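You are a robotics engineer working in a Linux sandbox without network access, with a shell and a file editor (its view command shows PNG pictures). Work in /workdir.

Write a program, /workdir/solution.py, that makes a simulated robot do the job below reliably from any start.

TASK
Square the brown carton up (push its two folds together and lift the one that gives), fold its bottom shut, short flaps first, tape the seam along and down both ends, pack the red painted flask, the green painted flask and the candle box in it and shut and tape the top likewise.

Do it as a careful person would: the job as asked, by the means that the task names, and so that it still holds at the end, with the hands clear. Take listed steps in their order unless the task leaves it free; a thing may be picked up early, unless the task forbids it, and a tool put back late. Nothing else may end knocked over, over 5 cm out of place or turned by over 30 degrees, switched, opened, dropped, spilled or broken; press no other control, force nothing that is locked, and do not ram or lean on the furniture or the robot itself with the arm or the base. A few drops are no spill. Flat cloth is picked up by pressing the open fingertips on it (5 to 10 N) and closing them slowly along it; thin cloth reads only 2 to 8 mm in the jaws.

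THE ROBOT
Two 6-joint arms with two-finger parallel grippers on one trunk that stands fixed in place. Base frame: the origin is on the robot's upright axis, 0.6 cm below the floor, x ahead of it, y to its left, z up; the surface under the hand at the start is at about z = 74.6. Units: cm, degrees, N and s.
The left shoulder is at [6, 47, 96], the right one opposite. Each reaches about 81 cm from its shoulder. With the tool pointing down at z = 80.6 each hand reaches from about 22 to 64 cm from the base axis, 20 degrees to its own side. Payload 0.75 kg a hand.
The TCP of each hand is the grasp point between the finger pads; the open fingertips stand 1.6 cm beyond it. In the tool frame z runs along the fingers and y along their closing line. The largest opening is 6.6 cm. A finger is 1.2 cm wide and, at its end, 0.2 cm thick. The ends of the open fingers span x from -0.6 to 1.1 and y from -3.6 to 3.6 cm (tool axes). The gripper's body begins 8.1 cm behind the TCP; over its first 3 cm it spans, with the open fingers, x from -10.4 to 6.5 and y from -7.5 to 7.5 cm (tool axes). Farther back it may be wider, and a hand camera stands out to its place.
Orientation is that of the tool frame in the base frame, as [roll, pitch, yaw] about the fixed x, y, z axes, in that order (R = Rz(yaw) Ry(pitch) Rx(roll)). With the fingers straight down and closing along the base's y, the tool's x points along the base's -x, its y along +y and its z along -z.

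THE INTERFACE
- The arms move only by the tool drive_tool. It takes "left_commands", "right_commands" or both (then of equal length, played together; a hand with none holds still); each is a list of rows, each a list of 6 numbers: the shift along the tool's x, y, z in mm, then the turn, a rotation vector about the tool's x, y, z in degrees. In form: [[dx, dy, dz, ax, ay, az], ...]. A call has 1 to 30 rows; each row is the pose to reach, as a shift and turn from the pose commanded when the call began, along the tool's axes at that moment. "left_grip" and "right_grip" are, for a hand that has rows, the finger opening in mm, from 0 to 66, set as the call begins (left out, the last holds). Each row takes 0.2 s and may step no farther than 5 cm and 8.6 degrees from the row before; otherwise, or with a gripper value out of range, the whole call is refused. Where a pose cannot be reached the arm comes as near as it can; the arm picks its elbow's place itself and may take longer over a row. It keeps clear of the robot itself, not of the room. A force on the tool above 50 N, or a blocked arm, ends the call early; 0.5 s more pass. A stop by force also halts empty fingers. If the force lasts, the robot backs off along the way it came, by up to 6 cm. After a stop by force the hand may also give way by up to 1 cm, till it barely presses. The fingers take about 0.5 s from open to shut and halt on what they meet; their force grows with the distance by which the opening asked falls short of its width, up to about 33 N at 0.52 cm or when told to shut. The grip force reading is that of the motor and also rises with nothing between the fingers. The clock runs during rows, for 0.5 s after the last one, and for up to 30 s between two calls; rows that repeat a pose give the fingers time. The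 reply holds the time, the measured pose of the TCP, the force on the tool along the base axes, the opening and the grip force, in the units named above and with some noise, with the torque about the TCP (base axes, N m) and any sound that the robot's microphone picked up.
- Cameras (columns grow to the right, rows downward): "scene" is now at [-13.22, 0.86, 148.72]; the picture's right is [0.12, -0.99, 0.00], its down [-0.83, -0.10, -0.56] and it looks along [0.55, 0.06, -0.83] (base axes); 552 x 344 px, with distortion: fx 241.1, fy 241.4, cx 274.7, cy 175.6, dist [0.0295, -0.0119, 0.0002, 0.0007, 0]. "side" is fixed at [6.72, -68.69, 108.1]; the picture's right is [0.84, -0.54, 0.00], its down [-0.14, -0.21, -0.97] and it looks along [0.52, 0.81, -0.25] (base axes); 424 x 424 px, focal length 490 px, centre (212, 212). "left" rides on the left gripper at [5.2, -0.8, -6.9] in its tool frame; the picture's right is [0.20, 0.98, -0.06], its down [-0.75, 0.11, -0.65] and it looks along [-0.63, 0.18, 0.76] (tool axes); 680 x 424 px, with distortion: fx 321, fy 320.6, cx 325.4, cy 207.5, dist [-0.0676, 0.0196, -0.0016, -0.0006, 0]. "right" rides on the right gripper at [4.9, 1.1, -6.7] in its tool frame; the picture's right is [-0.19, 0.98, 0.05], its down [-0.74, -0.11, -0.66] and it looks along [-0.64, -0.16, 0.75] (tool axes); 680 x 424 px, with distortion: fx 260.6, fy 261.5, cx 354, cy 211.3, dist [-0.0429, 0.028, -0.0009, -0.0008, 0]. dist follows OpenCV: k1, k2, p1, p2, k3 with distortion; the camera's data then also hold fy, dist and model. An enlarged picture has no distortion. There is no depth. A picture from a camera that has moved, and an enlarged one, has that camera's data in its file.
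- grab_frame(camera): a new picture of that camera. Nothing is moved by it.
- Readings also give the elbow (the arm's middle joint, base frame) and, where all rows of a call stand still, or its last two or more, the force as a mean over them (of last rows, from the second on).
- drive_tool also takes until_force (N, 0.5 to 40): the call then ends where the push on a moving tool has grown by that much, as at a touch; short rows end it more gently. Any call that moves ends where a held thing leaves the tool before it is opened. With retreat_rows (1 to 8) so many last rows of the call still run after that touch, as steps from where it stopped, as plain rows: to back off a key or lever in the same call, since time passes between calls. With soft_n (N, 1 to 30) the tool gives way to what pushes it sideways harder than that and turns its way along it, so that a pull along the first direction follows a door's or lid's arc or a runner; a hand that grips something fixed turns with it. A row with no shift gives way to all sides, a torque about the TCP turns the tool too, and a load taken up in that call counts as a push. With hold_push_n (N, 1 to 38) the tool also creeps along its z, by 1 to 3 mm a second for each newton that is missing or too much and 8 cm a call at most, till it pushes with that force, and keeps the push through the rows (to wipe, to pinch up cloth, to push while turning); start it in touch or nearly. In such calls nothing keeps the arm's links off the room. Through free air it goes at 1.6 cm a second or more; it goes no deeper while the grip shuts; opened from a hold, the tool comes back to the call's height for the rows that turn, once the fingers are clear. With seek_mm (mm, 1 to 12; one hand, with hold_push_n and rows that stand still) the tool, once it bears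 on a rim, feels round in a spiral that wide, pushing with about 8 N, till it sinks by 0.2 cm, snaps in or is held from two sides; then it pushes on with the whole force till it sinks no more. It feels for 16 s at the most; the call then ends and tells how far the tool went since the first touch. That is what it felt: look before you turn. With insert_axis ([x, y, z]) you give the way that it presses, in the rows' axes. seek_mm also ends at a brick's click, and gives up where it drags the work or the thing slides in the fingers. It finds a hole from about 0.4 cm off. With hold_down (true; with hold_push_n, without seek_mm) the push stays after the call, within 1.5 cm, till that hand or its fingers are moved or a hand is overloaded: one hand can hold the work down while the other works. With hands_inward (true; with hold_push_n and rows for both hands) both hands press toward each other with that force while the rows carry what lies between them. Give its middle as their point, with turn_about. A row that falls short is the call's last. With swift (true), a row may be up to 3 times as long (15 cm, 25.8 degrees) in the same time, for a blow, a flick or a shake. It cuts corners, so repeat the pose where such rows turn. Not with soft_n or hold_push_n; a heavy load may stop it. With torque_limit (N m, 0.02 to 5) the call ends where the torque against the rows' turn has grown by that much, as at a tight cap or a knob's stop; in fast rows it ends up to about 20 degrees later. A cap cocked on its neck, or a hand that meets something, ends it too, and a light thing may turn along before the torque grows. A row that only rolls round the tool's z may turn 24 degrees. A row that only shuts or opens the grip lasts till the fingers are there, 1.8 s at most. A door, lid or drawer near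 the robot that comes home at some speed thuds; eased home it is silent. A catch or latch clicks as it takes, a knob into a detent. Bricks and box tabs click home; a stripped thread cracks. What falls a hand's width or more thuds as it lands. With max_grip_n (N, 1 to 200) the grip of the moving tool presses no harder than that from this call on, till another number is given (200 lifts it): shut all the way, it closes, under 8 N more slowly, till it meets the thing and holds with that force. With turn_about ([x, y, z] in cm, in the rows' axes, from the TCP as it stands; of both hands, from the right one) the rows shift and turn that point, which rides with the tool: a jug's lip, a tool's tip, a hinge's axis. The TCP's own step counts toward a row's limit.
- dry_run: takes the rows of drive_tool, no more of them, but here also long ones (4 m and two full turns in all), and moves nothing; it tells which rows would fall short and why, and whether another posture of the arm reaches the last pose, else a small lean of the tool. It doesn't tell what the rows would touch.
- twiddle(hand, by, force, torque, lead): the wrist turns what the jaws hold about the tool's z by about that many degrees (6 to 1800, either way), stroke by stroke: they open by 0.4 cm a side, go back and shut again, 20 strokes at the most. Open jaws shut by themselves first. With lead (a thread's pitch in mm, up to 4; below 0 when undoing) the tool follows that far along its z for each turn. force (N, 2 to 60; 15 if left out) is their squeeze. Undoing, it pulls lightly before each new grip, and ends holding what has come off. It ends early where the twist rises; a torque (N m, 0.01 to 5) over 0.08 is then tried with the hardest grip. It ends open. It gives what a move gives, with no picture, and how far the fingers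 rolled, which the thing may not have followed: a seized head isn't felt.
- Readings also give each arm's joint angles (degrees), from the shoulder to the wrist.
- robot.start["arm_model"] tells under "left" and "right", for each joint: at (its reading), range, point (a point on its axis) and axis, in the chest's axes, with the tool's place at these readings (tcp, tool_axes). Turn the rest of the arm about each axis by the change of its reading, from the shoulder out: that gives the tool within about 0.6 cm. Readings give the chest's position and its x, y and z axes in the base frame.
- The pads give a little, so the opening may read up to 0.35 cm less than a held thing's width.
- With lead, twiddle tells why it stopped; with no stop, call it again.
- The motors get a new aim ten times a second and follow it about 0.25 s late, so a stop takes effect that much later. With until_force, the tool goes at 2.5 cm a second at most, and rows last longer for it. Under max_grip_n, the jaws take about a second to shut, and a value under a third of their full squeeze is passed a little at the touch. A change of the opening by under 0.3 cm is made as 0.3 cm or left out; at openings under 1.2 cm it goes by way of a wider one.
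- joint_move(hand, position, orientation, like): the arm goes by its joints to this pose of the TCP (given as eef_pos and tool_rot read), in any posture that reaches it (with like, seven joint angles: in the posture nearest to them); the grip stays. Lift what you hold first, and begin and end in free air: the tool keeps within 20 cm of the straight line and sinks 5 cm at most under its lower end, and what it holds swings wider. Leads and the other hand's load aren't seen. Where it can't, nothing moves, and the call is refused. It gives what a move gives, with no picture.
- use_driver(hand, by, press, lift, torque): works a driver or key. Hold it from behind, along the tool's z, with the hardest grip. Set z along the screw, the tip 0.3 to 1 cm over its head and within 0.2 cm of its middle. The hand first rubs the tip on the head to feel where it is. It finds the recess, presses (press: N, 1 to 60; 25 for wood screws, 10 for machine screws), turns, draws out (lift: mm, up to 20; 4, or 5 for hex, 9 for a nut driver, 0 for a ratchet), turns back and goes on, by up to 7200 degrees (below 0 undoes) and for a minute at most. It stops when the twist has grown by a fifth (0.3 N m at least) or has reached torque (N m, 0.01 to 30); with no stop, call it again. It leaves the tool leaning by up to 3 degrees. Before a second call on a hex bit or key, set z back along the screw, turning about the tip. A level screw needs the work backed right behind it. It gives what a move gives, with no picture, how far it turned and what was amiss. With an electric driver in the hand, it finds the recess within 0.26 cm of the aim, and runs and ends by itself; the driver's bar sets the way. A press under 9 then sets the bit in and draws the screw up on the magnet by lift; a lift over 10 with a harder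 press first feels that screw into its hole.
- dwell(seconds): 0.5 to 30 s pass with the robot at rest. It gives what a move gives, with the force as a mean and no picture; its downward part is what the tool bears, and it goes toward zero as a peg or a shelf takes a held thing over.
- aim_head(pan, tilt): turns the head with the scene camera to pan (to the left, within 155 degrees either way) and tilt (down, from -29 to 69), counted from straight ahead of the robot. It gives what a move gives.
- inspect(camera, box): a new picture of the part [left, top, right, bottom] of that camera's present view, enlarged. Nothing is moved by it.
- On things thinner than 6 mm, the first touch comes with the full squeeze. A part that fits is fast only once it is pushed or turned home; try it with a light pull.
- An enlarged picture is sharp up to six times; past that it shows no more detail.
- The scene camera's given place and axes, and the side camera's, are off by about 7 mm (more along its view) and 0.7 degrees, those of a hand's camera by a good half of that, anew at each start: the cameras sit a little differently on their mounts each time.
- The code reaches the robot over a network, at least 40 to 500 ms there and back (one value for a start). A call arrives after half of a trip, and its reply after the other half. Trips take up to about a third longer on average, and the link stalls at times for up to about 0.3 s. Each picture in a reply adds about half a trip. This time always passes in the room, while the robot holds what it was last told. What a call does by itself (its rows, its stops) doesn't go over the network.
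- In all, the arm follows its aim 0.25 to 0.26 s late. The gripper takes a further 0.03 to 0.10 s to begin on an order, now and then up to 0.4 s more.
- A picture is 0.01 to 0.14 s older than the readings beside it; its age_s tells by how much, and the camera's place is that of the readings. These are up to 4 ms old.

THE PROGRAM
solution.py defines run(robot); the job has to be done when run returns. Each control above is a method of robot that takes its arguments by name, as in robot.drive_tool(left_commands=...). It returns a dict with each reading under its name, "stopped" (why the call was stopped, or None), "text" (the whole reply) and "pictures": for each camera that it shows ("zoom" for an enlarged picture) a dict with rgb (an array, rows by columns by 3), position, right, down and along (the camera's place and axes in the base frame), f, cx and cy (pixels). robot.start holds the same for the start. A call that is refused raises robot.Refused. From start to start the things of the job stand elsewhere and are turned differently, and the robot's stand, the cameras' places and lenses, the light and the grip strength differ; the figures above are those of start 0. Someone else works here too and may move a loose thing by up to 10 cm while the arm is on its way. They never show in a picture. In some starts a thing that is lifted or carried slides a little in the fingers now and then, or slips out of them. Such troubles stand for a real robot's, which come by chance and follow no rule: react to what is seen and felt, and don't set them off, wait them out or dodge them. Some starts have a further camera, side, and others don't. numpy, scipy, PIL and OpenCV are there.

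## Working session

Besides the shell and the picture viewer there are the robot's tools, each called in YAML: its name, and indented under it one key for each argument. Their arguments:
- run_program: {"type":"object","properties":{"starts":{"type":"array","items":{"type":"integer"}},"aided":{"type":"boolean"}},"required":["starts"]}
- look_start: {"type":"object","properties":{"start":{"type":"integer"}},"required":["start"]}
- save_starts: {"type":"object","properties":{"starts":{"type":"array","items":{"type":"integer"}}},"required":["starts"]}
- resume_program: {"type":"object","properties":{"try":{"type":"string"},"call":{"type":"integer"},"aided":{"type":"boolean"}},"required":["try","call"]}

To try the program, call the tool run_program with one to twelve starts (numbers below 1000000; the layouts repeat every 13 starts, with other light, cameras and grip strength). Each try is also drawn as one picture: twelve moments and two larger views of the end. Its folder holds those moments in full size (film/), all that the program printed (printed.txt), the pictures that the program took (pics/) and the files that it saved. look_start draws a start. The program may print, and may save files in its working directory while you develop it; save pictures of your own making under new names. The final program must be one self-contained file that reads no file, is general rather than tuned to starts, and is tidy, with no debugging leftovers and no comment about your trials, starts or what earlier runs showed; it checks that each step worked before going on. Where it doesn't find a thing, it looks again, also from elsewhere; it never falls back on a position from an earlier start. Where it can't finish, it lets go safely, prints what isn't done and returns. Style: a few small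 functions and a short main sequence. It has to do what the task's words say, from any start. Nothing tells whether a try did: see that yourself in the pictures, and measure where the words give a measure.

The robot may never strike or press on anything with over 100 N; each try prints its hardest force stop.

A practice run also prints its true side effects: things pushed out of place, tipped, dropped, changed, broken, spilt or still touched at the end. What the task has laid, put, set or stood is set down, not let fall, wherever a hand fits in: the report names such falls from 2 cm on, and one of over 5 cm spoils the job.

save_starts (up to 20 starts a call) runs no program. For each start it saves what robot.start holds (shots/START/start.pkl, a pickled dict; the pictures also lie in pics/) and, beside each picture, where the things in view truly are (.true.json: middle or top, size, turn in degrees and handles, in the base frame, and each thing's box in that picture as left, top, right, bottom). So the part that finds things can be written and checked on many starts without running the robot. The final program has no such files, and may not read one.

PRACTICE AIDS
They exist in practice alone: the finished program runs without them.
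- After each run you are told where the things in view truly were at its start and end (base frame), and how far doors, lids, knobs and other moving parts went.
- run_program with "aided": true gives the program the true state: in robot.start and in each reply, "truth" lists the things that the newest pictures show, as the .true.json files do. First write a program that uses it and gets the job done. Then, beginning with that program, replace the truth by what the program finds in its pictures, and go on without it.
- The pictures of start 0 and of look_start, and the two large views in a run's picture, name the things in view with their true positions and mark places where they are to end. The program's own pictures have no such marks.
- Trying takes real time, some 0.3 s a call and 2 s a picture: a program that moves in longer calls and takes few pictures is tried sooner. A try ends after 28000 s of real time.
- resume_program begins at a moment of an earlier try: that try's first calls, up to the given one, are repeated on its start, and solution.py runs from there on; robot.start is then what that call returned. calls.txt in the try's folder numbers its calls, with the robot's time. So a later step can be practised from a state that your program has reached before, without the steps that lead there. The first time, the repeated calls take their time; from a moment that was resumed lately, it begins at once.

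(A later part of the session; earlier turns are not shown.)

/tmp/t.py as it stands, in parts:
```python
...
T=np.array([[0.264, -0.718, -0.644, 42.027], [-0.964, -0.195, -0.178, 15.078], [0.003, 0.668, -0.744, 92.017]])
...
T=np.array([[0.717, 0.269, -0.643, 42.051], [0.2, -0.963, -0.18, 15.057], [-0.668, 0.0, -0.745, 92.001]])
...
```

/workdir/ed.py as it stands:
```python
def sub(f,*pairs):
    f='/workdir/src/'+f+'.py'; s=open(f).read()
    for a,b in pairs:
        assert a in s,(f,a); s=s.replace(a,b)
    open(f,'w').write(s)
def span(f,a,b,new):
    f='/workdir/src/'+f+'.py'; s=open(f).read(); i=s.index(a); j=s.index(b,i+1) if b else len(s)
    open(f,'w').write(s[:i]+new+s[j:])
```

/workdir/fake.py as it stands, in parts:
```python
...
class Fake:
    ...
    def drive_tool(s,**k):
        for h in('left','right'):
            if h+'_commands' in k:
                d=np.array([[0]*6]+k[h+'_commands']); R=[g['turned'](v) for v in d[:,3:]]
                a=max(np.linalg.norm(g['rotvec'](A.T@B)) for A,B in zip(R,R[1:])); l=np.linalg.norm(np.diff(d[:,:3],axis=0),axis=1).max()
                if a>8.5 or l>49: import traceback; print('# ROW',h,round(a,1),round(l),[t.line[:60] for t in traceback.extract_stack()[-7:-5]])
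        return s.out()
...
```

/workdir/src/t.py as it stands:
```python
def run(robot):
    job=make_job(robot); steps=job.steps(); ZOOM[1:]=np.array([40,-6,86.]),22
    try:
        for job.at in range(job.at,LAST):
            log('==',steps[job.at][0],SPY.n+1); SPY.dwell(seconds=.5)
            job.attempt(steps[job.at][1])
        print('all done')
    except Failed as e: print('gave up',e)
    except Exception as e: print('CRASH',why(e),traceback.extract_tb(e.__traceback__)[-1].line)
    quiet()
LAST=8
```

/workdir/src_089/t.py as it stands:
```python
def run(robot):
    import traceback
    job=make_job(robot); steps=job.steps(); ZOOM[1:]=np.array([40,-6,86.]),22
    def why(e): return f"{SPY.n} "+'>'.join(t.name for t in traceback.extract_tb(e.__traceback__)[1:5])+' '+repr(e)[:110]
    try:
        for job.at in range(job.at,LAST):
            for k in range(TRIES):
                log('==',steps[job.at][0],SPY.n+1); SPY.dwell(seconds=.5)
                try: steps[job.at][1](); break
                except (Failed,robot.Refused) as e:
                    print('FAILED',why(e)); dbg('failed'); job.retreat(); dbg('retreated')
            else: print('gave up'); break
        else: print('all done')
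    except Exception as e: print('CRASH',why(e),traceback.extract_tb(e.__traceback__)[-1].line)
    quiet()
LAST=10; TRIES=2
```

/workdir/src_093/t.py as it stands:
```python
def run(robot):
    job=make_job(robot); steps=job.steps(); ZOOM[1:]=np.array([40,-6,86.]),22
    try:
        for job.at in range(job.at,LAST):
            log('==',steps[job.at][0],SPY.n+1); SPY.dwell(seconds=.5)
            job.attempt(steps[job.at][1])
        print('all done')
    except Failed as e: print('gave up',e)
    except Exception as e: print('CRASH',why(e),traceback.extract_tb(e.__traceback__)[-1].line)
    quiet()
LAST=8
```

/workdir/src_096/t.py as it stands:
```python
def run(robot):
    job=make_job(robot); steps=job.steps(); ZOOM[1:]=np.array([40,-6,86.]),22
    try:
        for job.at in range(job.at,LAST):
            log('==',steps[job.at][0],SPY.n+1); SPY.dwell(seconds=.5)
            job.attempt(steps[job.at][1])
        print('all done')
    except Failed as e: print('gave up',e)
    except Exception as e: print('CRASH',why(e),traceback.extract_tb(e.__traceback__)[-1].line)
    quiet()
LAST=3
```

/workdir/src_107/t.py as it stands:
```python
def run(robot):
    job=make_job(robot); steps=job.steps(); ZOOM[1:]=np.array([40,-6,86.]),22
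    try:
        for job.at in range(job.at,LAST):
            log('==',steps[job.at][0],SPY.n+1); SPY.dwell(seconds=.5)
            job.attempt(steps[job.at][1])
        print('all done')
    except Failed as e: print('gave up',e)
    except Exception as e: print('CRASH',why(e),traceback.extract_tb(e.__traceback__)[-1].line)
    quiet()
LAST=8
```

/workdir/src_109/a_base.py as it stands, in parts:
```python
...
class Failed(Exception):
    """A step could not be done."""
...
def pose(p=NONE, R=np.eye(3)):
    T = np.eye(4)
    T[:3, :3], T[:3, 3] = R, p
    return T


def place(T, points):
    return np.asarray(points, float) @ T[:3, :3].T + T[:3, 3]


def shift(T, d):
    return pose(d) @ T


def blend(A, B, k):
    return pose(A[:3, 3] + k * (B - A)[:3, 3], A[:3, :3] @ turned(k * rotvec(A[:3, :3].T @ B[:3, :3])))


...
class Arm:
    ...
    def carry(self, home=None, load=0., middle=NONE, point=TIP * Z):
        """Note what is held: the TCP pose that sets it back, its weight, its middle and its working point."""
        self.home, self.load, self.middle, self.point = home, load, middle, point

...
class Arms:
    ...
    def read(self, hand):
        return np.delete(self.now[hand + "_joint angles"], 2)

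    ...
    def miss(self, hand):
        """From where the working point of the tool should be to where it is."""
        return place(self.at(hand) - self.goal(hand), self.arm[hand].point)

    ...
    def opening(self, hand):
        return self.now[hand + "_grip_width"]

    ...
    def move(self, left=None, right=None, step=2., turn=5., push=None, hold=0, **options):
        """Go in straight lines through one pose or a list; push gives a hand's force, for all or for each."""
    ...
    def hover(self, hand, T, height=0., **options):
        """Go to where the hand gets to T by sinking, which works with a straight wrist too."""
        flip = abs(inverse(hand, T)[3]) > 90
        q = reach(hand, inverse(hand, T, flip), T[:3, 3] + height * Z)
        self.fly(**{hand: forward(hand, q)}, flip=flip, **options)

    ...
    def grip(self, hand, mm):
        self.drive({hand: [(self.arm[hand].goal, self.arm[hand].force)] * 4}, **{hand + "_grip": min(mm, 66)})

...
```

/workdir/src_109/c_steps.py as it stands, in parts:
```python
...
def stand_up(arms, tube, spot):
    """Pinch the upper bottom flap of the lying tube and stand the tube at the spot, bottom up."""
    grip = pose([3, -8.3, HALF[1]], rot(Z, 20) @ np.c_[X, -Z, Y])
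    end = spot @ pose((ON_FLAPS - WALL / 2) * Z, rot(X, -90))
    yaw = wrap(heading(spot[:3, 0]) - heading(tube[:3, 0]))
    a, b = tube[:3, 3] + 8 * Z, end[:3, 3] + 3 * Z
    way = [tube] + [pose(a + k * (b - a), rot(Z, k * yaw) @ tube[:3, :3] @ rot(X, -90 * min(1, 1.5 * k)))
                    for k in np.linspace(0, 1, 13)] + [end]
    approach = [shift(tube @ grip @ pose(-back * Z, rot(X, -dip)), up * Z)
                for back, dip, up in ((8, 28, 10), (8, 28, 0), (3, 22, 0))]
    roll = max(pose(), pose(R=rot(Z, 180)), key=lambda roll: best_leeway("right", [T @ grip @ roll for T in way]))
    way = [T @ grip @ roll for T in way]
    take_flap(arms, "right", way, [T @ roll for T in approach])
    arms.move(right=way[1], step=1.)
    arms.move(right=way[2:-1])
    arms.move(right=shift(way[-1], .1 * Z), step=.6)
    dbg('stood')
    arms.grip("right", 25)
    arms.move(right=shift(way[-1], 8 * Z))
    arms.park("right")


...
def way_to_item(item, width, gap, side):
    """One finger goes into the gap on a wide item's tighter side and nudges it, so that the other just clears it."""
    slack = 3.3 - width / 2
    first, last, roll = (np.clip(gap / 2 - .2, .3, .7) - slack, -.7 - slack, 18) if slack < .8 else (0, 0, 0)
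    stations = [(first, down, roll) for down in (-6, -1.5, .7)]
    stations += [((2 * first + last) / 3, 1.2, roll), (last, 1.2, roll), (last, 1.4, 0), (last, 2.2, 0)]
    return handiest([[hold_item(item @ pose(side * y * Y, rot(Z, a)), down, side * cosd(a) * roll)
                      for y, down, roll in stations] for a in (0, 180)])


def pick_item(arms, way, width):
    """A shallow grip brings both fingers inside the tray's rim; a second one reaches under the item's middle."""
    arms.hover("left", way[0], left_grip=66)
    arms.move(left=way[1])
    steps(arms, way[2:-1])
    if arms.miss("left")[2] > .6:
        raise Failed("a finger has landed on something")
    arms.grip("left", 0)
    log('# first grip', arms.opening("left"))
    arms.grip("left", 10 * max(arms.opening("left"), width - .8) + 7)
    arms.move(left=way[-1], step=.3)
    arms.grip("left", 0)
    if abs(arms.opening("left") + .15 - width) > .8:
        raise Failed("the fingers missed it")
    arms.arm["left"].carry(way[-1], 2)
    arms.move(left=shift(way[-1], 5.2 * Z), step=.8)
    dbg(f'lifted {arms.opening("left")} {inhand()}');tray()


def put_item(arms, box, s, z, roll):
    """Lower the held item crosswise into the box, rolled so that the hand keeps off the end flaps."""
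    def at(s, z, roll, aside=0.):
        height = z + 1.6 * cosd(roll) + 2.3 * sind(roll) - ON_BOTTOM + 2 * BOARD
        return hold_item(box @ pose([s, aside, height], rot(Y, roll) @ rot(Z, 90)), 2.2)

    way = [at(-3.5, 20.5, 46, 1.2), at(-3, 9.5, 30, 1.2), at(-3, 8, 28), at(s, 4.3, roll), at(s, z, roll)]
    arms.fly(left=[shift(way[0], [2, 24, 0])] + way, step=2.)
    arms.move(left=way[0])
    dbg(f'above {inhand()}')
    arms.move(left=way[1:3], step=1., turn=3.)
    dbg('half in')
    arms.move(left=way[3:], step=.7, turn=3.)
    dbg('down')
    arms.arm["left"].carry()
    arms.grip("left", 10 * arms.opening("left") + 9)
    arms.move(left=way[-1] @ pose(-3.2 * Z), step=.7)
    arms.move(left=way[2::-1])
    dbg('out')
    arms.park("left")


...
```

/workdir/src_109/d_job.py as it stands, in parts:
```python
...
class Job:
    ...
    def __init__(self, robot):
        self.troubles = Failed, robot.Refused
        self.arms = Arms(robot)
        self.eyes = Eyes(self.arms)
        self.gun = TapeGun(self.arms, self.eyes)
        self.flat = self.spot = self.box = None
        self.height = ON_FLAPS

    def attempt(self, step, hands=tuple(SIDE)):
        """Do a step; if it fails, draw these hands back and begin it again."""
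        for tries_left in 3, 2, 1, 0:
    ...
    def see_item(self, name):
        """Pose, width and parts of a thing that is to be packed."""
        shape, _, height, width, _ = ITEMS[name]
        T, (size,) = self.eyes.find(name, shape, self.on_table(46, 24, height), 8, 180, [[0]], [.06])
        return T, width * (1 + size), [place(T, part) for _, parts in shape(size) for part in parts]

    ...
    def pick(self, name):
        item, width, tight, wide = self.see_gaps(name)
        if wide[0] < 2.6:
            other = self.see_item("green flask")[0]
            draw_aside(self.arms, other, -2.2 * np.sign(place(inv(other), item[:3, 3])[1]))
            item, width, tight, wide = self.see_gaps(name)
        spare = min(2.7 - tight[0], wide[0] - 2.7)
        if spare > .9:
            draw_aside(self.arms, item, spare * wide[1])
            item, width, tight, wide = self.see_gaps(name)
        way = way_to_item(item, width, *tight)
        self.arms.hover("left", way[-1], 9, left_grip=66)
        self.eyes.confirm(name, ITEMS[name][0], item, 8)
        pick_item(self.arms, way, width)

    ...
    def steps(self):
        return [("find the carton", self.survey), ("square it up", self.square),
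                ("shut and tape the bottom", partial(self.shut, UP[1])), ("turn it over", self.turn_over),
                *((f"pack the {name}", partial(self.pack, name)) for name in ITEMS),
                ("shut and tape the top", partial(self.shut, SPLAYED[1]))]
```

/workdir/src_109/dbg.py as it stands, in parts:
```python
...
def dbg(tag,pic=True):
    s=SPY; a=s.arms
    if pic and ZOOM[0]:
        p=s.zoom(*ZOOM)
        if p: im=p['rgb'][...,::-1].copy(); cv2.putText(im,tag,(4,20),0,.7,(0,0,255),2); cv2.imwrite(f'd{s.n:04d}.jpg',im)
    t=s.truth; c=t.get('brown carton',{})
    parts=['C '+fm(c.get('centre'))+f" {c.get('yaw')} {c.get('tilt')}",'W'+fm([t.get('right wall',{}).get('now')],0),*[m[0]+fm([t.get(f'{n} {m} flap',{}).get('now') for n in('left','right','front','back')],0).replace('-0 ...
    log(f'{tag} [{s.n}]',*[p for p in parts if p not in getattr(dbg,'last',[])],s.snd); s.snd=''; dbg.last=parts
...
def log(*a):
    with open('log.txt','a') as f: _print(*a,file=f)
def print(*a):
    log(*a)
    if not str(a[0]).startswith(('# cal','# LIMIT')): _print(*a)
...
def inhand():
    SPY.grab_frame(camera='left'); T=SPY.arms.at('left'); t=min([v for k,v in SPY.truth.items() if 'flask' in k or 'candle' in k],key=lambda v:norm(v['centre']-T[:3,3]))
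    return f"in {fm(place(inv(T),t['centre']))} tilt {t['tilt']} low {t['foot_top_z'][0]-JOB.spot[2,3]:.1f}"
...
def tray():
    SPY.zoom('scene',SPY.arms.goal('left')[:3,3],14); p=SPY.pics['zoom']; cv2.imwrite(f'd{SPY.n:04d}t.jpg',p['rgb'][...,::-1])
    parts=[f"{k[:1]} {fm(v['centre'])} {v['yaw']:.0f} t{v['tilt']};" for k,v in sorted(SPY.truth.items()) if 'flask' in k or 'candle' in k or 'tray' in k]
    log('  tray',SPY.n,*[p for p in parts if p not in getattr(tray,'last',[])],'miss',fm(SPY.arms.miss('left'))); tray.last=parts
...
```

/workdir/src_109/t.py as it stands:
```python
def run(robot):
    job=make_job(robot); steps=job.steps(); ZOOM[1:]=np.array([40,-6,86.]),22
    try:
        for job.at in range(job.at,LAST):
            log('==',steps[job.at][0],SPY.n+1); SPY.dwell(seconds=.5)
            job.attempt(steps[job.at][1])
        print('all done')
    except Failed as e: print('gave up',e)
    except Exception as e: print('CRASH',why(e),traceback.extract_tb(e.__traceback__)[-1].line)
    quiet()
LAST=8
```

resume_program:
  try: "109_start116"
  call: 115
  aided: true

```text
start 116: the program ran to its end; ended at 352 s after 3 calls; force stops 0; side effects: none; picture: runs/111_start116/film.png
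truly, at the start (base frame, cm): brown carton middle [44.7, -6.1, 73.2], turned -109.0 degrees; red painted flask middle [39.6, 21.5, 75.0], turned 97.0 degrees; brown carton inside top [41.0, -4.8, 80.8], turned -109.0 degrees; green painted flask middle [48.5, 21.8, 75.0], turned -93.0 degrees; candle box middle [56.3, 21.0, 74.9], turned 81.0 degrees; brown carton back wall middle [39.7, -20.2, 74.1], turned to 178.0 degrees (shut 90.0, open 0.0); brown carton back bottom flap middle [31.8, -17.4, 74.1], turned to 0.0 degrees (shut 90.0, open 0.0); order tray middle [47.0, 22.2, 73.8], turned -90.0 degrees; brown carton left wall middle [45.6, -3.7, 73.8], turned to 2.0 degrees (shut 90.0, open 0.0); brown carton front bottom flap middle [36.8, -3.3, 73.2], turned to 0.0 degrees (shut 90.0, open 0.0); brown carton back top flap middle [47.7, -23.0, 74.1], turned to 0.0 degrees (shut 90.0, open 0.0); brown carton left bottom flap middle [38.0, -1.1, 73.8], turned to 0.0 degrees (shut 90.0, open 0.0); brown carton front top flap middle [52.6, -8.9, 73.2], turned to 0.0 degrees (shut 90.0, open 0.0); brown carton left top flap middle [53.1, -6.4, 73.8], turned to 0.0 degrees (shut 90.0, open 0.0); red tape gun middle [44.5, -45.8, 75.9], turned -10.0 degrees; leaflet middle [76.8, -13.4, 86.3], turned -92.0 degrees
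truly, at the end (base frame, cm): brown carton middle [40.0, -11.3, 73.2], turned -90.0 degrees; red painted flask middle [39.6, 21.5, 75.0], turned 97.0 degrees; brown carton inside top [36.1, -11.3, 80.8], turned -90.0 degrees; green painted flask middle [48.5, 21.8, 75.0], turned -93.0 degrees; candle box middle [56.3, 21.0, 74.9], turned 81.0 degrees; brown carton back bottom flap middle [31.7, -10.9, 88.5], turned to 0.4 degrees (shut 90.0, open 0.0); brown carton right bottom flap middle [32.1, -21.3, 80.9], turned to -0.0 degrees (shut 90.0, open 0.0); brown carton back wall middle [40.0, -10.9, 88.5], turned to 88.5 degrees (shut 90.0, open 0.0); brown carton right wall middle [40.1, -21.3, 80.9], turned to 91.5 degrees (shut 90.0, open 0.0); brown carton front bottom flap middle [31.7, -11.3, 73.2], turned to 0.4 degrees (shut 90.0, open 0.0); brown carton left bottom flap middle [32.0, -1.0, 80.9], turned to 0.3 degrees (shut 90.0, open 0.0); brown carton left wall middle [40.0, -0.9, 80.9], turned to 91.5 degrees (shut 90.0, open 0.0); brown carton back top flap middle [48.4, -10.8, 88.5], turned to 0.1 degrees (shut 90.0, open 0.0); brown carton right top flap middle [48.1, -21.2, 80.9], turned to -0.0 degrees (shut 90.0, open 0.0); brown carton front top flap middle [48.4, -11.2, 73.2], turned to 0.1 degrees (shut 90.0, open 0.0); brown carton left top flap middle [48.0, -0.8, 80.9], turned to 0.0 degrees (shut 90.0, open 0.0)
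truly, parts that move: brown carton back wall turns from 90 (shut) to 0 (open) degrees: 178 at the start, 45 to 178 on the way, 88.5 at the end; brown carton back bottom flap turns from 90 (shut) to 0 (open) degrees: 0 at the start, 0 to 0.5 on the way, 0.4 at the end; brown carton left wall turns from 90 (shut) to 0 (open) degrees: 2 at the start, 2 to 135 on the way, 91.5 at the end; brown carton front bottom flap turns from 90 (shut) to 0 (open) degrees: 0 at the start, 0 to 0.4 on the way, 0.4 at the end; brown carton back top flap turns from 90 (shut) to 0 (open) degrees: 0 at the start, 0 to 0.1 on the way, 0.1 at the end; brown carton left bottom flap turns from 90 (shut) to 0 (open) degrees: 0 at the start, 0 to 0.4 on the way, 0.3 at the end; brown carton front top flap turns from 90 (shut) to 0 (open) degrees: 0 at the start, 0 to 0.1 on the way, 0.1 at the end; brown carton left top flap turns from 90 (shut) to 0 (open) degrees: 0 at the start, 0 to 0 on the way, 0 at the end
time_s: 347.3
left_eef_pos: [31.84, 40.75, 108.28]
left_tool_rot: [177.1, 0.8, -178.1]
left_ft_force: [2.5, 0.0, -2.4]
left_wrist_torque: [0.03, -0.11, -0.02]
left_grip_width: 5.0
left_grip_force: 0.0
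left_joint angles: [15.9, -17.5, 0.0, 104.0, -3.0, 93.6, 17.6]
left_elbow: [2.81, 47.89, 126.41]
right_eef_pos: [28.25, -13.53, 87.83]
right_tool_rot: [-107.3, -2.3, -64.2]
right_ft_force: [-1.4, -3.5, 4.0]
right_wrist_torque: [-0.07, 0.18, 0.0]
right_grip_width: 4.51
right_grip_force: 0.1
right_joint angles: [78.9, 20.3, 0.0, 140.5, -119.4, 62.3, 70.1]
right_elbow: [9.1, -31.29, 122.1]
right hand out of reach, approached as far as the arm can: row 19 (row 19: the arm would meet the robot's body; short by 0.4 cm and 3.0 degrees)
right joints allow a turn about the tool's z of: [100.0, -30.0]
chest position: [0.01, -0.02, 96.02]
chest axes: [[1.0, 0.0, 0.0], [0.0, 1.0, 0.0], [0.0, 0.0, 1.0]]
head pan, tilt: [-0.1, 51.9]
brown carton [40.0, -11.3, 73.2] -90.0 None
brown carton back bottom flap [31.7, -10.9, 88.5] None 0.4
brown carton back wall [40.0, -10.9, 88.5] None 88.5
brown carton back top flap [48.4, -10.8, 88.5] None 0.1
```

```bash
cd /workdir && sed -n '300,330p' runs/109_start115/calls.txt | tr '\n' ';'; cat > solution.py <<'EOF'
def run(robot):
    def show(s):
        r = robot.grab_frame(camera='left')
        print(s['left_grip_width'], s['left_eef_pos'], s['left_tool_rot'], s['left_ft_force'], [(t['name'][:5], t['centre'], t.get('yaw'), t.get('tilt')) for t in r['truth'] if 'green' in t['name'] or 'tray' in t['name']])
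    show(robot.start)
    robot.inspect(camera='scene', box=[160, 140, 250, 200])
    for k in range(3):
        show(robot.drive_tool(left_commands=[[0, 0, -z, 0, 0, 0] for z in (6, 12, 18)]))
    robot.inspect(camera='scene', box=[160, 140, 250, 200])
    robot.aim_head(pan=150, tilt=-20)
EOF
```

```text
300 774.1 s inspect;301 774.5 s inspect;302 776.4 s inspect;303 781.1 s drive_tool;304 781.5 s inspect;305 784.4 s drive_tool;306 785.7 s drive_tool;307 789.7 s drive_tool;308 791.5 s drive_tool;309 793.2 s drive_tool;310 794.5 s drive_tool;311 800.8 s drive_tool;312 803.0 s drive_tool;313 809.9 s drive_tool;314 813.4 s drive_tool;315 816.9 s drive_tool;316 820.5 s drive_tool;317 824.4 s drive_tool;318 825.9 s drive_tool;319 827.6 s drive_tool;320 830.8 s drive_tool;321 837.2 s drive_tool;322 840.8 s drive_tool;323 841.0 s grab_frame;324 844.7 s drive_tool;325 844.9 s inspect;326 846.0 s inspect;327 849.9 s drive_tool;328 850.1 s grab_frame;329 853.8 s drive_tool;330 854.0 s inspect;
```

resume_program:
  try: "109_start115"
  call: 311
  aided: true

```text
start 115: the program ran to its end; ended at 810 s after 10 calls; force stops 0; side effects: order tray was pushed out of place; gift green is still touched; order tray is still touched; picture: runs/112_start115/film.png
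truly, at the start (base frame, cm): brown carton middle [39.8, -2.1, 74.1], turned -57.0 degrees; red painted flask middle [42.8, 31.7, 76.0], turned 88.0 degrees; brown carton inside top [36.4, -4.2, 81.7], turned -57.0 degrees; green painted flask middle [34.8, 27.8, 76.0], turned 94.0 degrees; candle box middle [49.9, 33.0, 76.0], turned 89.0 degrees; order tray middle [42.7, 29.9, 74.7], turned -87.0 degrees; brown carton left bottom flap middle [31.7, -4.3, 74.7], turned to 0.0 degrees (shut 90.0, open 0.0); checked cloth middle [56.2, 57.1, 75.9], its own corners [[63.0, 57.8, 77.0], [62.9, 50.2, 74.0], [63.2, 52.2, 76.8], [50.5, 67.2, 74.0]], 22% lying open; brown carton front bottom flap middle [32.7, -6.6, 74.1], turned to 0.0 degrees (shut 90.0, open 0.0); brown carton left wall middle [38.4, 0.0, 74.7], turned to 2.0 degrees (shut 90.0, open 0.0); brown carton left top flap middle [45.1, 4.3, 74.7], turned to 0.0 degrees (shut 90.0, open 0.0); brown carton back bottom flap middle [40.7, -19.3, 75.0], turned to 0.0 degrees (shut 90.0, open 0.0); brown carton front top flap middle [46.8, 2.4, 74.1], turned to 0.0 degrees (shut 90.0, open 0.0); brown carton back wall middle [47.8, -14.8, 75.0], turned to 178.0 degrees (shut 90.0, open 0.0); brown carton right bottom flap middle [42.4, -21.2, 74.3], turned to -0.0 degrees (shut 90.0, open 0.0); brown carton back top flap middle [54.9, -10.2, 75.0], turned to 0.0 degrees (shut 90.0, open 0.0)
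truly, at the end (base frame, cm): brown carton middle [45.1, 3.5, 78.6], turned -34.0 degrees; red painted flask middle [46.2, -6.2, 76.2], turned -118.0 degrees; green painted flask middle [31.5, 27.4, 80.1], turned 96.0 degrees; candle box middle [48.0, 32.8, 77.0], turned 91.0 degrees; order tray middle [40.4, 29.3, 76.9], turned -87.0 degrees; brown carton left wall middle [32.5, 2.8, 78.6], turned to 88.1 degrees (shut 90.0, open 0.0); brown carton left top flap middle [32.5, 2.8, 86.6], turned to 0.0 degrees (shut 90.0, open 0.0); brown carton front top flap middle [45.1, 3.6, 87.0], turned to -0.5 degrees (shut 90.0, open 0.0); red tape gun middle [46.2, -33.8, 76.8], turned 2.0 degrees; brown carton back top flap middle [35.1, -11.9, 85.6], turned to -51.4 degrees (shut 90.0, open 0.0); checked cloth middle [56.2, 57.1, 75.9], its own corners [[63.0, 57.8, 77.0], [62.9, 50.2, 74.0], [63.2, 52.2, 76.8], [50.5, 67.2, 74.0]], 22% lying open; brown carton back wall middle [36.8, -9.4, 78.6], turned to 91.9 degrees (shut 90.0, open 0.0); brown carton right bottom flap middle [46.1, -6.6, 74.5], turned to 89.8 degrees (shut 90.0, open 0.0); brown carton right wall middle [49.3, -8.7, 78.6], turned to 88.1 degrees (shut 90.0, open 0.0); brown carton right top flap middle [49.3, -8.7, 86.6], turned to -0.0 degrees (shut 90.0, open 0.0)
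truly, parts that move: brown carton left bottom flap turns from 90 (shut) to 0 (open) degrees: 0 at the start, 0 to 89.8 on the way, 89.8 at the end; brown carton front bottom flap turns from 90 (shut) to 0 (open) degrees: 0 at the start, 0 to 90.2 on the way, 90.2 at the end; brown carton left wall turns from 90 (shut) to 0 (open) degrees: 2 at the start, 2 to 88.1 on the way, 88.1 at the end; brown carton left top flap turns from 90 (shut) to 0 (open) degrees: 0 at the start, 0 to 0 on the way, 0 at the end; brown carton back bottom flap turns from 90 (shut) to 0 (open) degrees: 0 at the start, 0 to 90.1 on the way, 90.1 at the end; brown carton front top flap turns from 90 (shut) to 0 (open) degrees: 0 at the start, -0.5 to 0 on the way, -0.5 at the end; brown carton back wall turns from 90 (shut) to 0 (open) degrees: 178 at the start, 91.9 to 178 on the way, 91.9 at the end; brown carton right bottom flap turns from 90 (shut) to 0 (open) degrees: -0 at the start, -0 to 89.8 on the way, 89.8 at the end
5.73 [31.22, 29.25, 76.99] [178.3, 9.9, -83.9] [3.0, -1.9, 9.4] [('green', [31.7, 27.6, 75.9], 96.0, 0), ('order', [41.0, 29.3, 74.7], -88.0, 0)]
5.73 [30.74, 29.51, 77.69] [177.2, 11.0, -83.8] [0.5, -0.2, -9.1] [('green', [31.3, 28.0, 76.6], 96.0, 1), ('order', [40.5, 29.7, 75.2], -87.0, 2)]
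5.73 [30.79, 29.32, 79.4] [177.1, 11.1, -83.6] [0.3, 0.2, -9.6] [('green', [31.3, 27.8, 78.3], 96.0, 1), ('order', [40.5, 29.6, 76.0], -87.0, 5)]
5.73 [30.92, 29.04, 81.1] [177.1, 11.2, -83.5] [0.5, -0.5, -9.7] [('green', [31.5, 27.5, 80.0], 97.0, 1), ('order', [40.5, 29.4, 76.9], -87.0, 9)]
```

```bash
cd /workdir && grep -h -A3 "first grip" runs/*/log.txt | grep -E "first grip|^lifted" | awk '/first/{a=$4} /^lifted/{printf "%.2f ", $2-a}' | tr ' ' '\n' | sort -n | uniq -c | tr '\n' ';'; echo; grep -h FAILED runs/*/log.txt | cut -d' ' -f3- | cut -c1-100 | sed 's/[0-9.]\+/N/g' | sort | uniq -c | sort -rn | head -20
python3 - <<'EOF'
exec(open('/workdir/ed.py').read())
sub('c_steps',
('''    end = spot @ pose((ON_FLAPS - WALL / 2) * Z, rot(X, -90))
''','''    crease = pose([0, -WALL / 2, HALF[1]])
    bent = tube @ crease @ pose(R=rot(X, -18)) @ inv(crease)  # a level hand would meet the robot's body
    end = spot @ pose((ON_FLAPS - WALL / 2) * Z, rot(X, -90))
'''),
('way = [tube] + [pose(a + k','way = [bent] + [pose(a + k'),
('(3, 22, 0))]','(3, 26, 0))]'),
('if slack < .8 else (0, 0, 0)','if slack < .8 else (0, -.7, 0)'),
)
span('c_steps','def pick_item','def put_item','''def pick_item(arms, way, width):
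    """A shallow grip brings both fingers inside the tray's rim; a second one reaches under the item's middle."""
    arms.hover("left", way[0], left_grip=66)
    arms.move(left=way[1])
    steps(arms, way[2:-1])
    if arms.miss("left")[2] > .6:
        raise Failed("a finger has landed on something")
    arms.grip("left", 0)
    log('# first grip', arms.opening("left"))
    alone = arms.opening("left") if arms.opening("left") > width - .8 else width - .4
    for k in 0, .5, 1:  # higher up, as long as the rim gets into the grip too
        hold = blend(way[-1], way[-2], k)
        arms.grip("left", 10 * arms.opening("left") + 3 if k else 10 * alone + 7)
        arms.move(left=hold, step=.3)
        arms.grip("left", 0)
        log('# grip', arms.opening("left"))
        if arms.opening("left") < alone + .35:
            break
    if abs(arms.opening("left") + .15 - width) > .8:
        raise Failed("the fingers missed it")
    arms.arm["left"].carry(hold, 2)
    arms.move(left=shift(hold, 5.2 * Z), step=.8)
    dbg(f'lifted {arms.opening("left")} {inhand()}');tray()


''')
sub('c_steps',('''    dbg(f'above {inhand()}')
''','''    dbg(f'above {inhand()}')
    if arms.opening("left") < 1:
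        raise Failed("it has slipped out of the fingers")
'''))
sub('d_job',
('''        self.height = ON_FLAPS

''','''        self.height = ON_FLAPS
        self.places = {}  # where the things to be packed were seen

'''),
('''        return T, width * (1 + size),''','''        self.places[name] = T[:3, 3]
        return T, width * (1 + size),'''),
('''        way = way_to_item(item, width, *tight)
''','''        inward = place(inv(item), np.mean([*self.places.values()], axis=0))[1]
        off_the_rim = tight[0] > 2.5 and tight[1] * inward > 0
        way = way_to_item(item, width, *(wide if off_the_rim else tight))
'''))
EOF
./mk.sh src/t.py
```

```text
      1 -0.16;      1 -0.12;      3 -0.03;      1 -0.01;     23 0.00;      1 0.01;      5 0.02;      3 0.03;      1 0.04;      1 0.05;      1 0.43;
      8 shut Failed('the tape has gaps')
      5 pack>pick_item the fingers missed it
      4 shut>tape>roll>press the roller does not bear on the box
      4 pack>close_in>find the green flask is not to be seen
      3 shut>fold>fold_long_flaps>move>drive stopped in row N (right hand): the force on the tool passed it
      3 pack>pick>see_item>find the green flask is not to be seen
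      3 pack>centre>drag_box>take_flap the fingers missed the flap
      2 turn_over>roll_over>move>drive Failed('the place is out of reach')
      2 square>stand_up>take_flap the fingers missed the flap
      2 shut>tape>roll the tape did not stick
      2 pack>pick>pick_item the fingers missed it
      2 open_top>centre>drag_box>take_flap Failed('the fingers missed the flap')
      1 square>push_square>reach_folds>move>drive stopped in row N (right hand): the force on the tool passe
      1 square>push_square>reach_folds>move Failed('stopped in row N (left hand): the force on the tool pass
      1 square>push_square>move>drive>drive stopped in row N (left hand): the force on the tool passed its l
      1 square>push_square>move>drive Failed('stopped in row N (left hand): the force on the tool passed its
      1 square>crack_open>squeeze>move Failed('the arm was stopped: stopped in row N (left hand): the force
      1 square>crack_open>squeeze>move Failed('stopped in row N (left hand): the force on the tool passed it
      1 shut>tape>sight>held Failed('the tape gun is not to be seen in the hand')
      1 shut>take>move>drive Failed('the place is out of reach')
```

run_program:
  starts: [115,116,117,114]
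  aided: true

```text
start 115: the program ran to its end; ended at 1186 s after 523 calls; force stops 0; side effects: none; picture: runs/113_start115/film.png
truly, at the start (base frame, cm): brown carton middle [39.8, -2.1, 74.1], turned -57.0 degrees; red painted flask middle [42.8, 31.7, 76.0], turned 88.0 degrees; brown carton inside top [36.4, -4.2, 81.7], turned -57.0 degrees; green painted flask middle [34.8, 27.8, 76.0], turned 94.0 degrees; candle box middle [49.9, 33.0, 76.0], turned 89.0 degrees; order tray middle [42.7, 29.9, 74.7], turned -87.0 degrees; brown carton left bottom flap middle [31.7, -4.3, 74.7], turned to 0.0 degrees (shut 90.0, open 0.0); checked cloth middle [56.2, 57.1, 75.9], its own corners [[63.0, 57.8, 77.0], [62.9, 50.2, 74.0], [63.2, 52.2, 76.8], [50.5, 67.2, 74.0]], 22% lying open; brown carton front bottom flap middle [32.7, -6.6, 74.1], turned to 0.0 degrees (shut 90.0, open 0.0); brown carton left wall middle [38.4, 0.0, 74.7], turned to 2.0 degrees (shut 90.0, open 0.0); brown carton left top flap middle [45.1, 4.3, 74.7], turned to 0.0 degrees (shut 90.0, open 0.0); brown carton back bottom flap middle [40.7, -19.3, 75.0], turned to 0.0 degrees (shut 90.0, open 0.0); brown carton front top flap middle [46.8, 2.4, 74.1], turned to 0.0 degrees (shut 90.0, open 0.0); brown carton back wall middle [47.8, -14.8, 75.0], turned to 178.0 degrees (shut 90.0, open 0.0); brown carton right bottom flap middle [42.4, -21.2, 74.3], turned to -0.0 degrees (shut 90.0, open 0.0); brown carton back top flap middle [54.9, -10.2, 75.0], turned to 0.0 degrees (shut 90.0, open 0.0)
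truly, at the end (base frame, cm): brown carton middle [44.8, 3.6, 78.6], turned -36.0 degrees; red painted flask middle [45.8, -6.1, 76.2], turned -116.0 degrees; brown carton inside top [40.4, -2.6, 74.7], turned -36.0 degrees; green painted flask middle [40.0, -2.0, 76.0], turned 57.0 degrees; candle box middle [42.5, -3.6, 79.3], turned 56.0 degrees; order tray middle [42.5, 29.8, 74.7], turned -87.0 degrees; checked cloth middle [56.2, 57.1, 75.9], its own corners [[63.0, 57.8, 77.0], [62.9, 50.2, 74.0], [63.2, 52.2, 76.8], [50.5, 67.2, 74.0]], 22% lying open
truly, parts that move: brown carton left bottom flap turns from 90 (shut) to 0 (open) degrees: 0 at the start, 0 to 94.7 on the way, 89.7 at the end; brown carton front bottom flap turns from 90 (shut) to 0 (open) degrees: 0 at the start, -0.9 to 90.5 on the way, 90 at the end; brown carton left wall turns from 90 (shut) to 0 (open) degrees: 2 at the start, 2 to 135 on the way, 87.8 at the end; brown carton left top flap turns from 90 (shut) to 0 (open) degrees: 0 at the start, -3.2 to 108.7 on the way, 90 at the end; brown carton back bottom flap turns from 90 (shut) to 0 (open) degrees: 0 at the start, -10 to 90.3 on the way, 90 at the end; brown carton front top flap turns from 90 (shut) to 0 (open) degrees: 0 at the start, -3.1 to 90.4 on the way, 90.3 at the end; brown carton back wall turns from 90 (shut) to 0 (open) degrees: 178 at the start, 45 to 178 on the way, 92.2 at the end; brown carton right bottom flap turns from 90 (shut) to 0 (open) degrees: -0 at the start, -0.1 to 109.8 on the way, 89.7 at the end
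all done

start 116: the program ran to its end; ended at 1300 s after 538 calls; force stops 0; side effects: none; picture: runs/113_start116/film.png
truly, at the start (base frame, cm): brown carton middle [44.7, -6.1, 73.2], turned -109.0 degrees; red painted flask middle [39.6, 21.5, 75.0], turned 97.0 degrees; brown carton inside top [41.0, -4.8, 80.8], turned -109.0 degrees; green painted flask middle [48.5, 21.8, 75.0], turned -93.0 degrees; candle box middle [56.3, 21.0, 74.9], turned 81.0 degrees; brown carton back wall middle [39.7, -20.2, 74.1], turned to 178.0 degrees (shut 90.0, open 0.0); brown carton back bottom flap middle [31.8, -17.4, 74.1], turned to 0.0 degrees (shut 90.0, open 0.0); order tray middle [47.0, 22.2, 73.8], turned -90.0 degrees; brown carton left wall middle [45.6, -3.7, 73.8], turned to 2.0 degrees (shut 90.0, open 0.0); brown carton front bottom flap middle [36.8, -3.3, 73.2], turned to 0.0 degrees (shut 90.0, open 0.0); brown carton back top flap middle [47.7, -23.0, 74.1], turned to 0.0 degrees (shut 90.0, open 0.0); brown carton left bottom flap middle [38.0, -1.1, 73.8], turned to 0.0 degrees (shut 90.0, open 0.0); brown carton front top flap middle [52.6, -8.9, 73.2], turned to 0.0 degrees (shut 90.0, open 0.0); brown carton left top flap middle [53.1, -6.4, 73.8], turned to 0.0 degrees (shut 90.0, open 0.0); red tape gun middle [44.5, -45.8, 75.9], turned -10.0 degrees; leaflet middle [76.8, -13.4, 86.3], turned -92.0 degrees
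truly, at the end (base frame, cm): brown carton middle [44.7, 4.5, 77.7], turned -35.0 degrees; red painted flask middle [46.2, -5.8, 75.2], turned 54.0 degrees; brown carton inside top [40.3, -1.8, 73.8], turned -35.0 degrees; green painted flask middle [40.2, -1.3, 75.2], turned -135.0 degrees; candle box middle [42.6, -2.9, 78.1], turned 49.0 degrees; order tray middle [47.0, 22.2, 73.8], turned -90.0 degrees
truly, parts that move: brown carton back wall turns from 90 (shut) to 0 (open) degrees: 178 at the start, 45 to 178 on the way, 92.5 at the end; brown carton back bottom flap turns from 90 (shut) to 0 (open) degrees: 0 at the start, -10.6 to 90.3 on the way, 90 at the end; brown carton left wall turns from 90 (shut) to 0 (open) degrees: 2 at the start, 2 to 135 on the way, 87.5 at the end; brown carton front bottom flap turns from 90 (shut) to 0 (open) degrees: 0 at the start, -1.2 to 90.5 on the way, 90 at the end; brown carton back top flap turns from 90 (shut) to 0 (open) degrees: 0 at the start, -101.1 to 90.3 on the way, 90.3 at the end; brown carton left bottom flap turns from 90 (shut) to 0 (open) degrees: 0 at the start, 0 to 97.7 on the way, 89.7 at the end; brown carton front top flap turns from 90 (shut) to 0 (open) degrees: 0 at the start, -3 to 90.5 on the way, 90.3 at the end; brown carton left top flap turns from 90 (shut) to 0 (open) degrees: 0 at the start, -1.6 to 107.4 on the way, 90 at the end
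FAILED 384 pack>pick>pick_item the fingers missed it
all done

start 117: the program ran to its end; ended at 1203 s after 506 calls; force stops 0; side effects: none; picture: runs/113_start117/film.png
truly, at the start (base frame, cm): brown carton middle [48.3, -3.1, 74.8], turned -82.0 degrees; red painted flask middle [40.6, 32.4, 76.7], turned 63.0 degrees; brown carton inside top [44.4, -3.6, 82.4], turned -82.0 degrees; green painted flask middle [48.3, 29.0, 76.7], turned 78.0 degrees; candle box middle [54.5, 25.6, 76.5], turned 77.0 degrees; order tray middle [47.8, 27.6, 75.4], turned -113.0 degrees; brown carton left bottom flap middle [40.1, -1.6, 75.4], turned to 0.0 degrees (shut 90.0, open 0.0); brown carton front bottom flap middle [40.0, -4.2, 74.8], turned to 0.0 degrees (shut 90.0, open 0.0); brown carton back bottom flap middle [42.0, -19.0, 75.7], turned to 0.0 degrees (shut 90.0, open 0.0); brown carton left wall middle [48.0, -0.6, 75.4], turned to 2.0 degrees (shut 90.0, open 0.0); brown carton right bottom flap middle [42.8, -21.5, 75.0], turned to -0.0 degrees (shut 90.0, open 0.0); brown carton back wall middle [50.3, -17.9, 75.7], turned to 178.0 degrees (shut 90.0, open 0.0); brown carton right wall middle [50.7, -20.4, 75.0], turned to 2.0 degrees (shut 90.0, open 0.0); brown carton left top flap middle [55.9, 0.5, 75.4], turned to 0.0 degrees (shut 90.0, open 0.0); brown carton front top flap middle [56.6, -1.9, 74.8], turned to 0.0 degrees (shut 90.0, open 0.0)
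truly, at the end (base frame, cm): brown carton middle [45.4, 3.4, 79.3], turned -35.0 degrees; red painted flask middle [46.1, -6.5, 76.9], turned 60.0 degrees; brown carton inside top [41.1, -3.0, 75.4], turned -35.0 degrees; green painted flask middle [40.6, -2.5, 76.8], turned -127.0 degrees; candle box middle [43.1, -4.3, 79.9], turned 50.0 degrees; order tray middle [48.2, 27.3, 75.4], turned -114.0 degrees
truly, parts that move: brown carton left bottom flap turns from 90 (shut) to 0 (open) degrees: 0 at the start, 0 to 95.3 on the way, 89.7 at the end; brown carton front bottom flap turns from 90 (shut) to 0 (open) degrees: 0 at the start, -1.4 to 90.6 on the way, 90 at the end; brown carton back bottom flap turns from 90 (shut) to 0 (open) degrees: 0 at the start, -10.6 to 90.3 on the way, 90 at the end; brown carton left wall turns from 90 (shut) to 0 (open) degrees: 2 at the start, 2 to 135 on the way, 89.3 at the end; brown carton right bottom flap turns from 90 (shut) to 0 (open) degrees: -0 at the start, -0.1 to 109.6 on the way, 89.7 at the end; brown carton back wall turns from 90 (shut) to 0 (open) degrees: 178 at the start, 45 to 178 on the way, 90.7 at the end; brown carton right wall turns from 90 (shut) to 0 (open) degrees: 2 at the start, 2 to 135 on the way, 89.3 at the end; brown carton left top flap turns from 90 (shut) to 0 (open) degrees: 0 at the start, -1.4 to 106.8 on the way, 90 at the end
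all done

start 114: the program ran to its end; ended at 1230 s after 579 calls; force stops 1, the hardest at 50 N; side effects: order tray was pushed out of place; picture: runs/113_start114/film.png
truly, at the start (base frame, cm): brown carton middle [41.9, -7.1, 73.8], turned -88.0 degrees; red painted flask middle [36.4, 18.4, 75.8], turned 90.0 degrees; brown carton inside top [38.0, -7.3, 81.5], turned -88.0 degrees; green painted flask middle [45.3, 17.8, 75.8], turned -101.0 degrees; candle box middle [54.1, 17.4, 75.6], turned 82.0 degrees; order tray middle [45.1, 18.8, 74.5], turned -93.0 degrees; brown carton left bottom flap middle [33.9, -4.9, 74.5], turned to 0.0 degrees (shut 90.0, open 0.0); brown carton front bottom flap middle [33.6, -7.4, 73.8], turned to 0.0 degrees (shut 90.0, open 0.0); brown carton back bottom flap middle [34.1, -22.4, 74.7], turned to 0.0 degrees (shut 90.0, open 0.0); brown carton left wall middle [41.9, -4.6, 74.5], turned to 2.0 degrees (shut 90.0, open 0.0); brown carton back wall middle [42.5, -22.1, 74.7], turned to 178.0 degrees (shut 90.0, open 0.0); brown carton right bottom flap middle [34.6, -24.9, 74.1], turned to -0.0 degrees (shut 90.0, open 0.0); brown carton right wall middle [42.6, -24.6, 74.1], turned to 2.0 degrees (shut 90.0, open 0.0); brown carton left top flap middle [49.8, -4.3, 74.5], turned to 0.0 degrees (shut 90.0, open 0.0); brown carton front top flap middle [50.3, -6.8, 73.8], turned to 0.0 degrees (shut 90.0, open 0.0); brown carton back top flap middle [50.9, -21.8, 74.7], turned to 0.0 degrees (shut 90.0, open 0.0)
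truly, at the end (base frame, cm): brown carton middle [44.4, 3.4, 78.4], turned -37.0 degrees; red painted flask middle [45.4, -6.8, 76.0], turned -127.0 degrees; brown carton inside top [39.8, -2.8, 74.4], turned -37.0 degrees; green painted flask middle [39.6, -2.3, 75.7], turned -132.0 degrees; candle box middle [41.1, -5.0, 78.5], turned 39.0 degrees; order tray middle [48.6, 24.4, 74.5], turned -105.0 degrees
truly, parts that move: brown carton left bottom flap turns from 90 (shut) to 0 (open) degrees: 0 at the start, 0 to 94.1 on the way, 89.7 at the end; brown carton front bottom flap turns from 90 (shut) to 0 (open) degrees: 0 at the start, -1.3 to 90.5 on the way, 90 at the end; brown carton back bottom flap turns from 90 (shut) to 0 (open) degrees: 0 at the start, -10.5 to 90.3 on the way, 90 at the end; brown carton left wall turns from 90 (shut) to 0 (open) degrees: 2 at the start, 2 to 135 on the way, 88.2 at the end; brown carton back wall turns from 90 (shut) to 0 (open) degrees: 178 at the start, 45 to 178 on the way, 91.8 at the end; brown carton right bottom flap turns from 90 (shut) to 0 (open) degrees: -0 at the start, -0.1 to 108.4 on the way, 89.7 at the end; brown carton right wall turns from 90 (shut) to 0 (open) degrees: 2 at the start, 2 to 135 on the way, 88.2 at the end; brown carton left top flap turns from 90 (shut) to 0 (open) degrees: 0 at the start, -1 to 107.3 on the way, 90 at the end
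FAILED 102 square>push_square>move>drive>drive stopped in row 3 (left hand): the force on the tool passed its limit a
FAILED 123 square>see_lying>find the carton is not to be seen
all done
```

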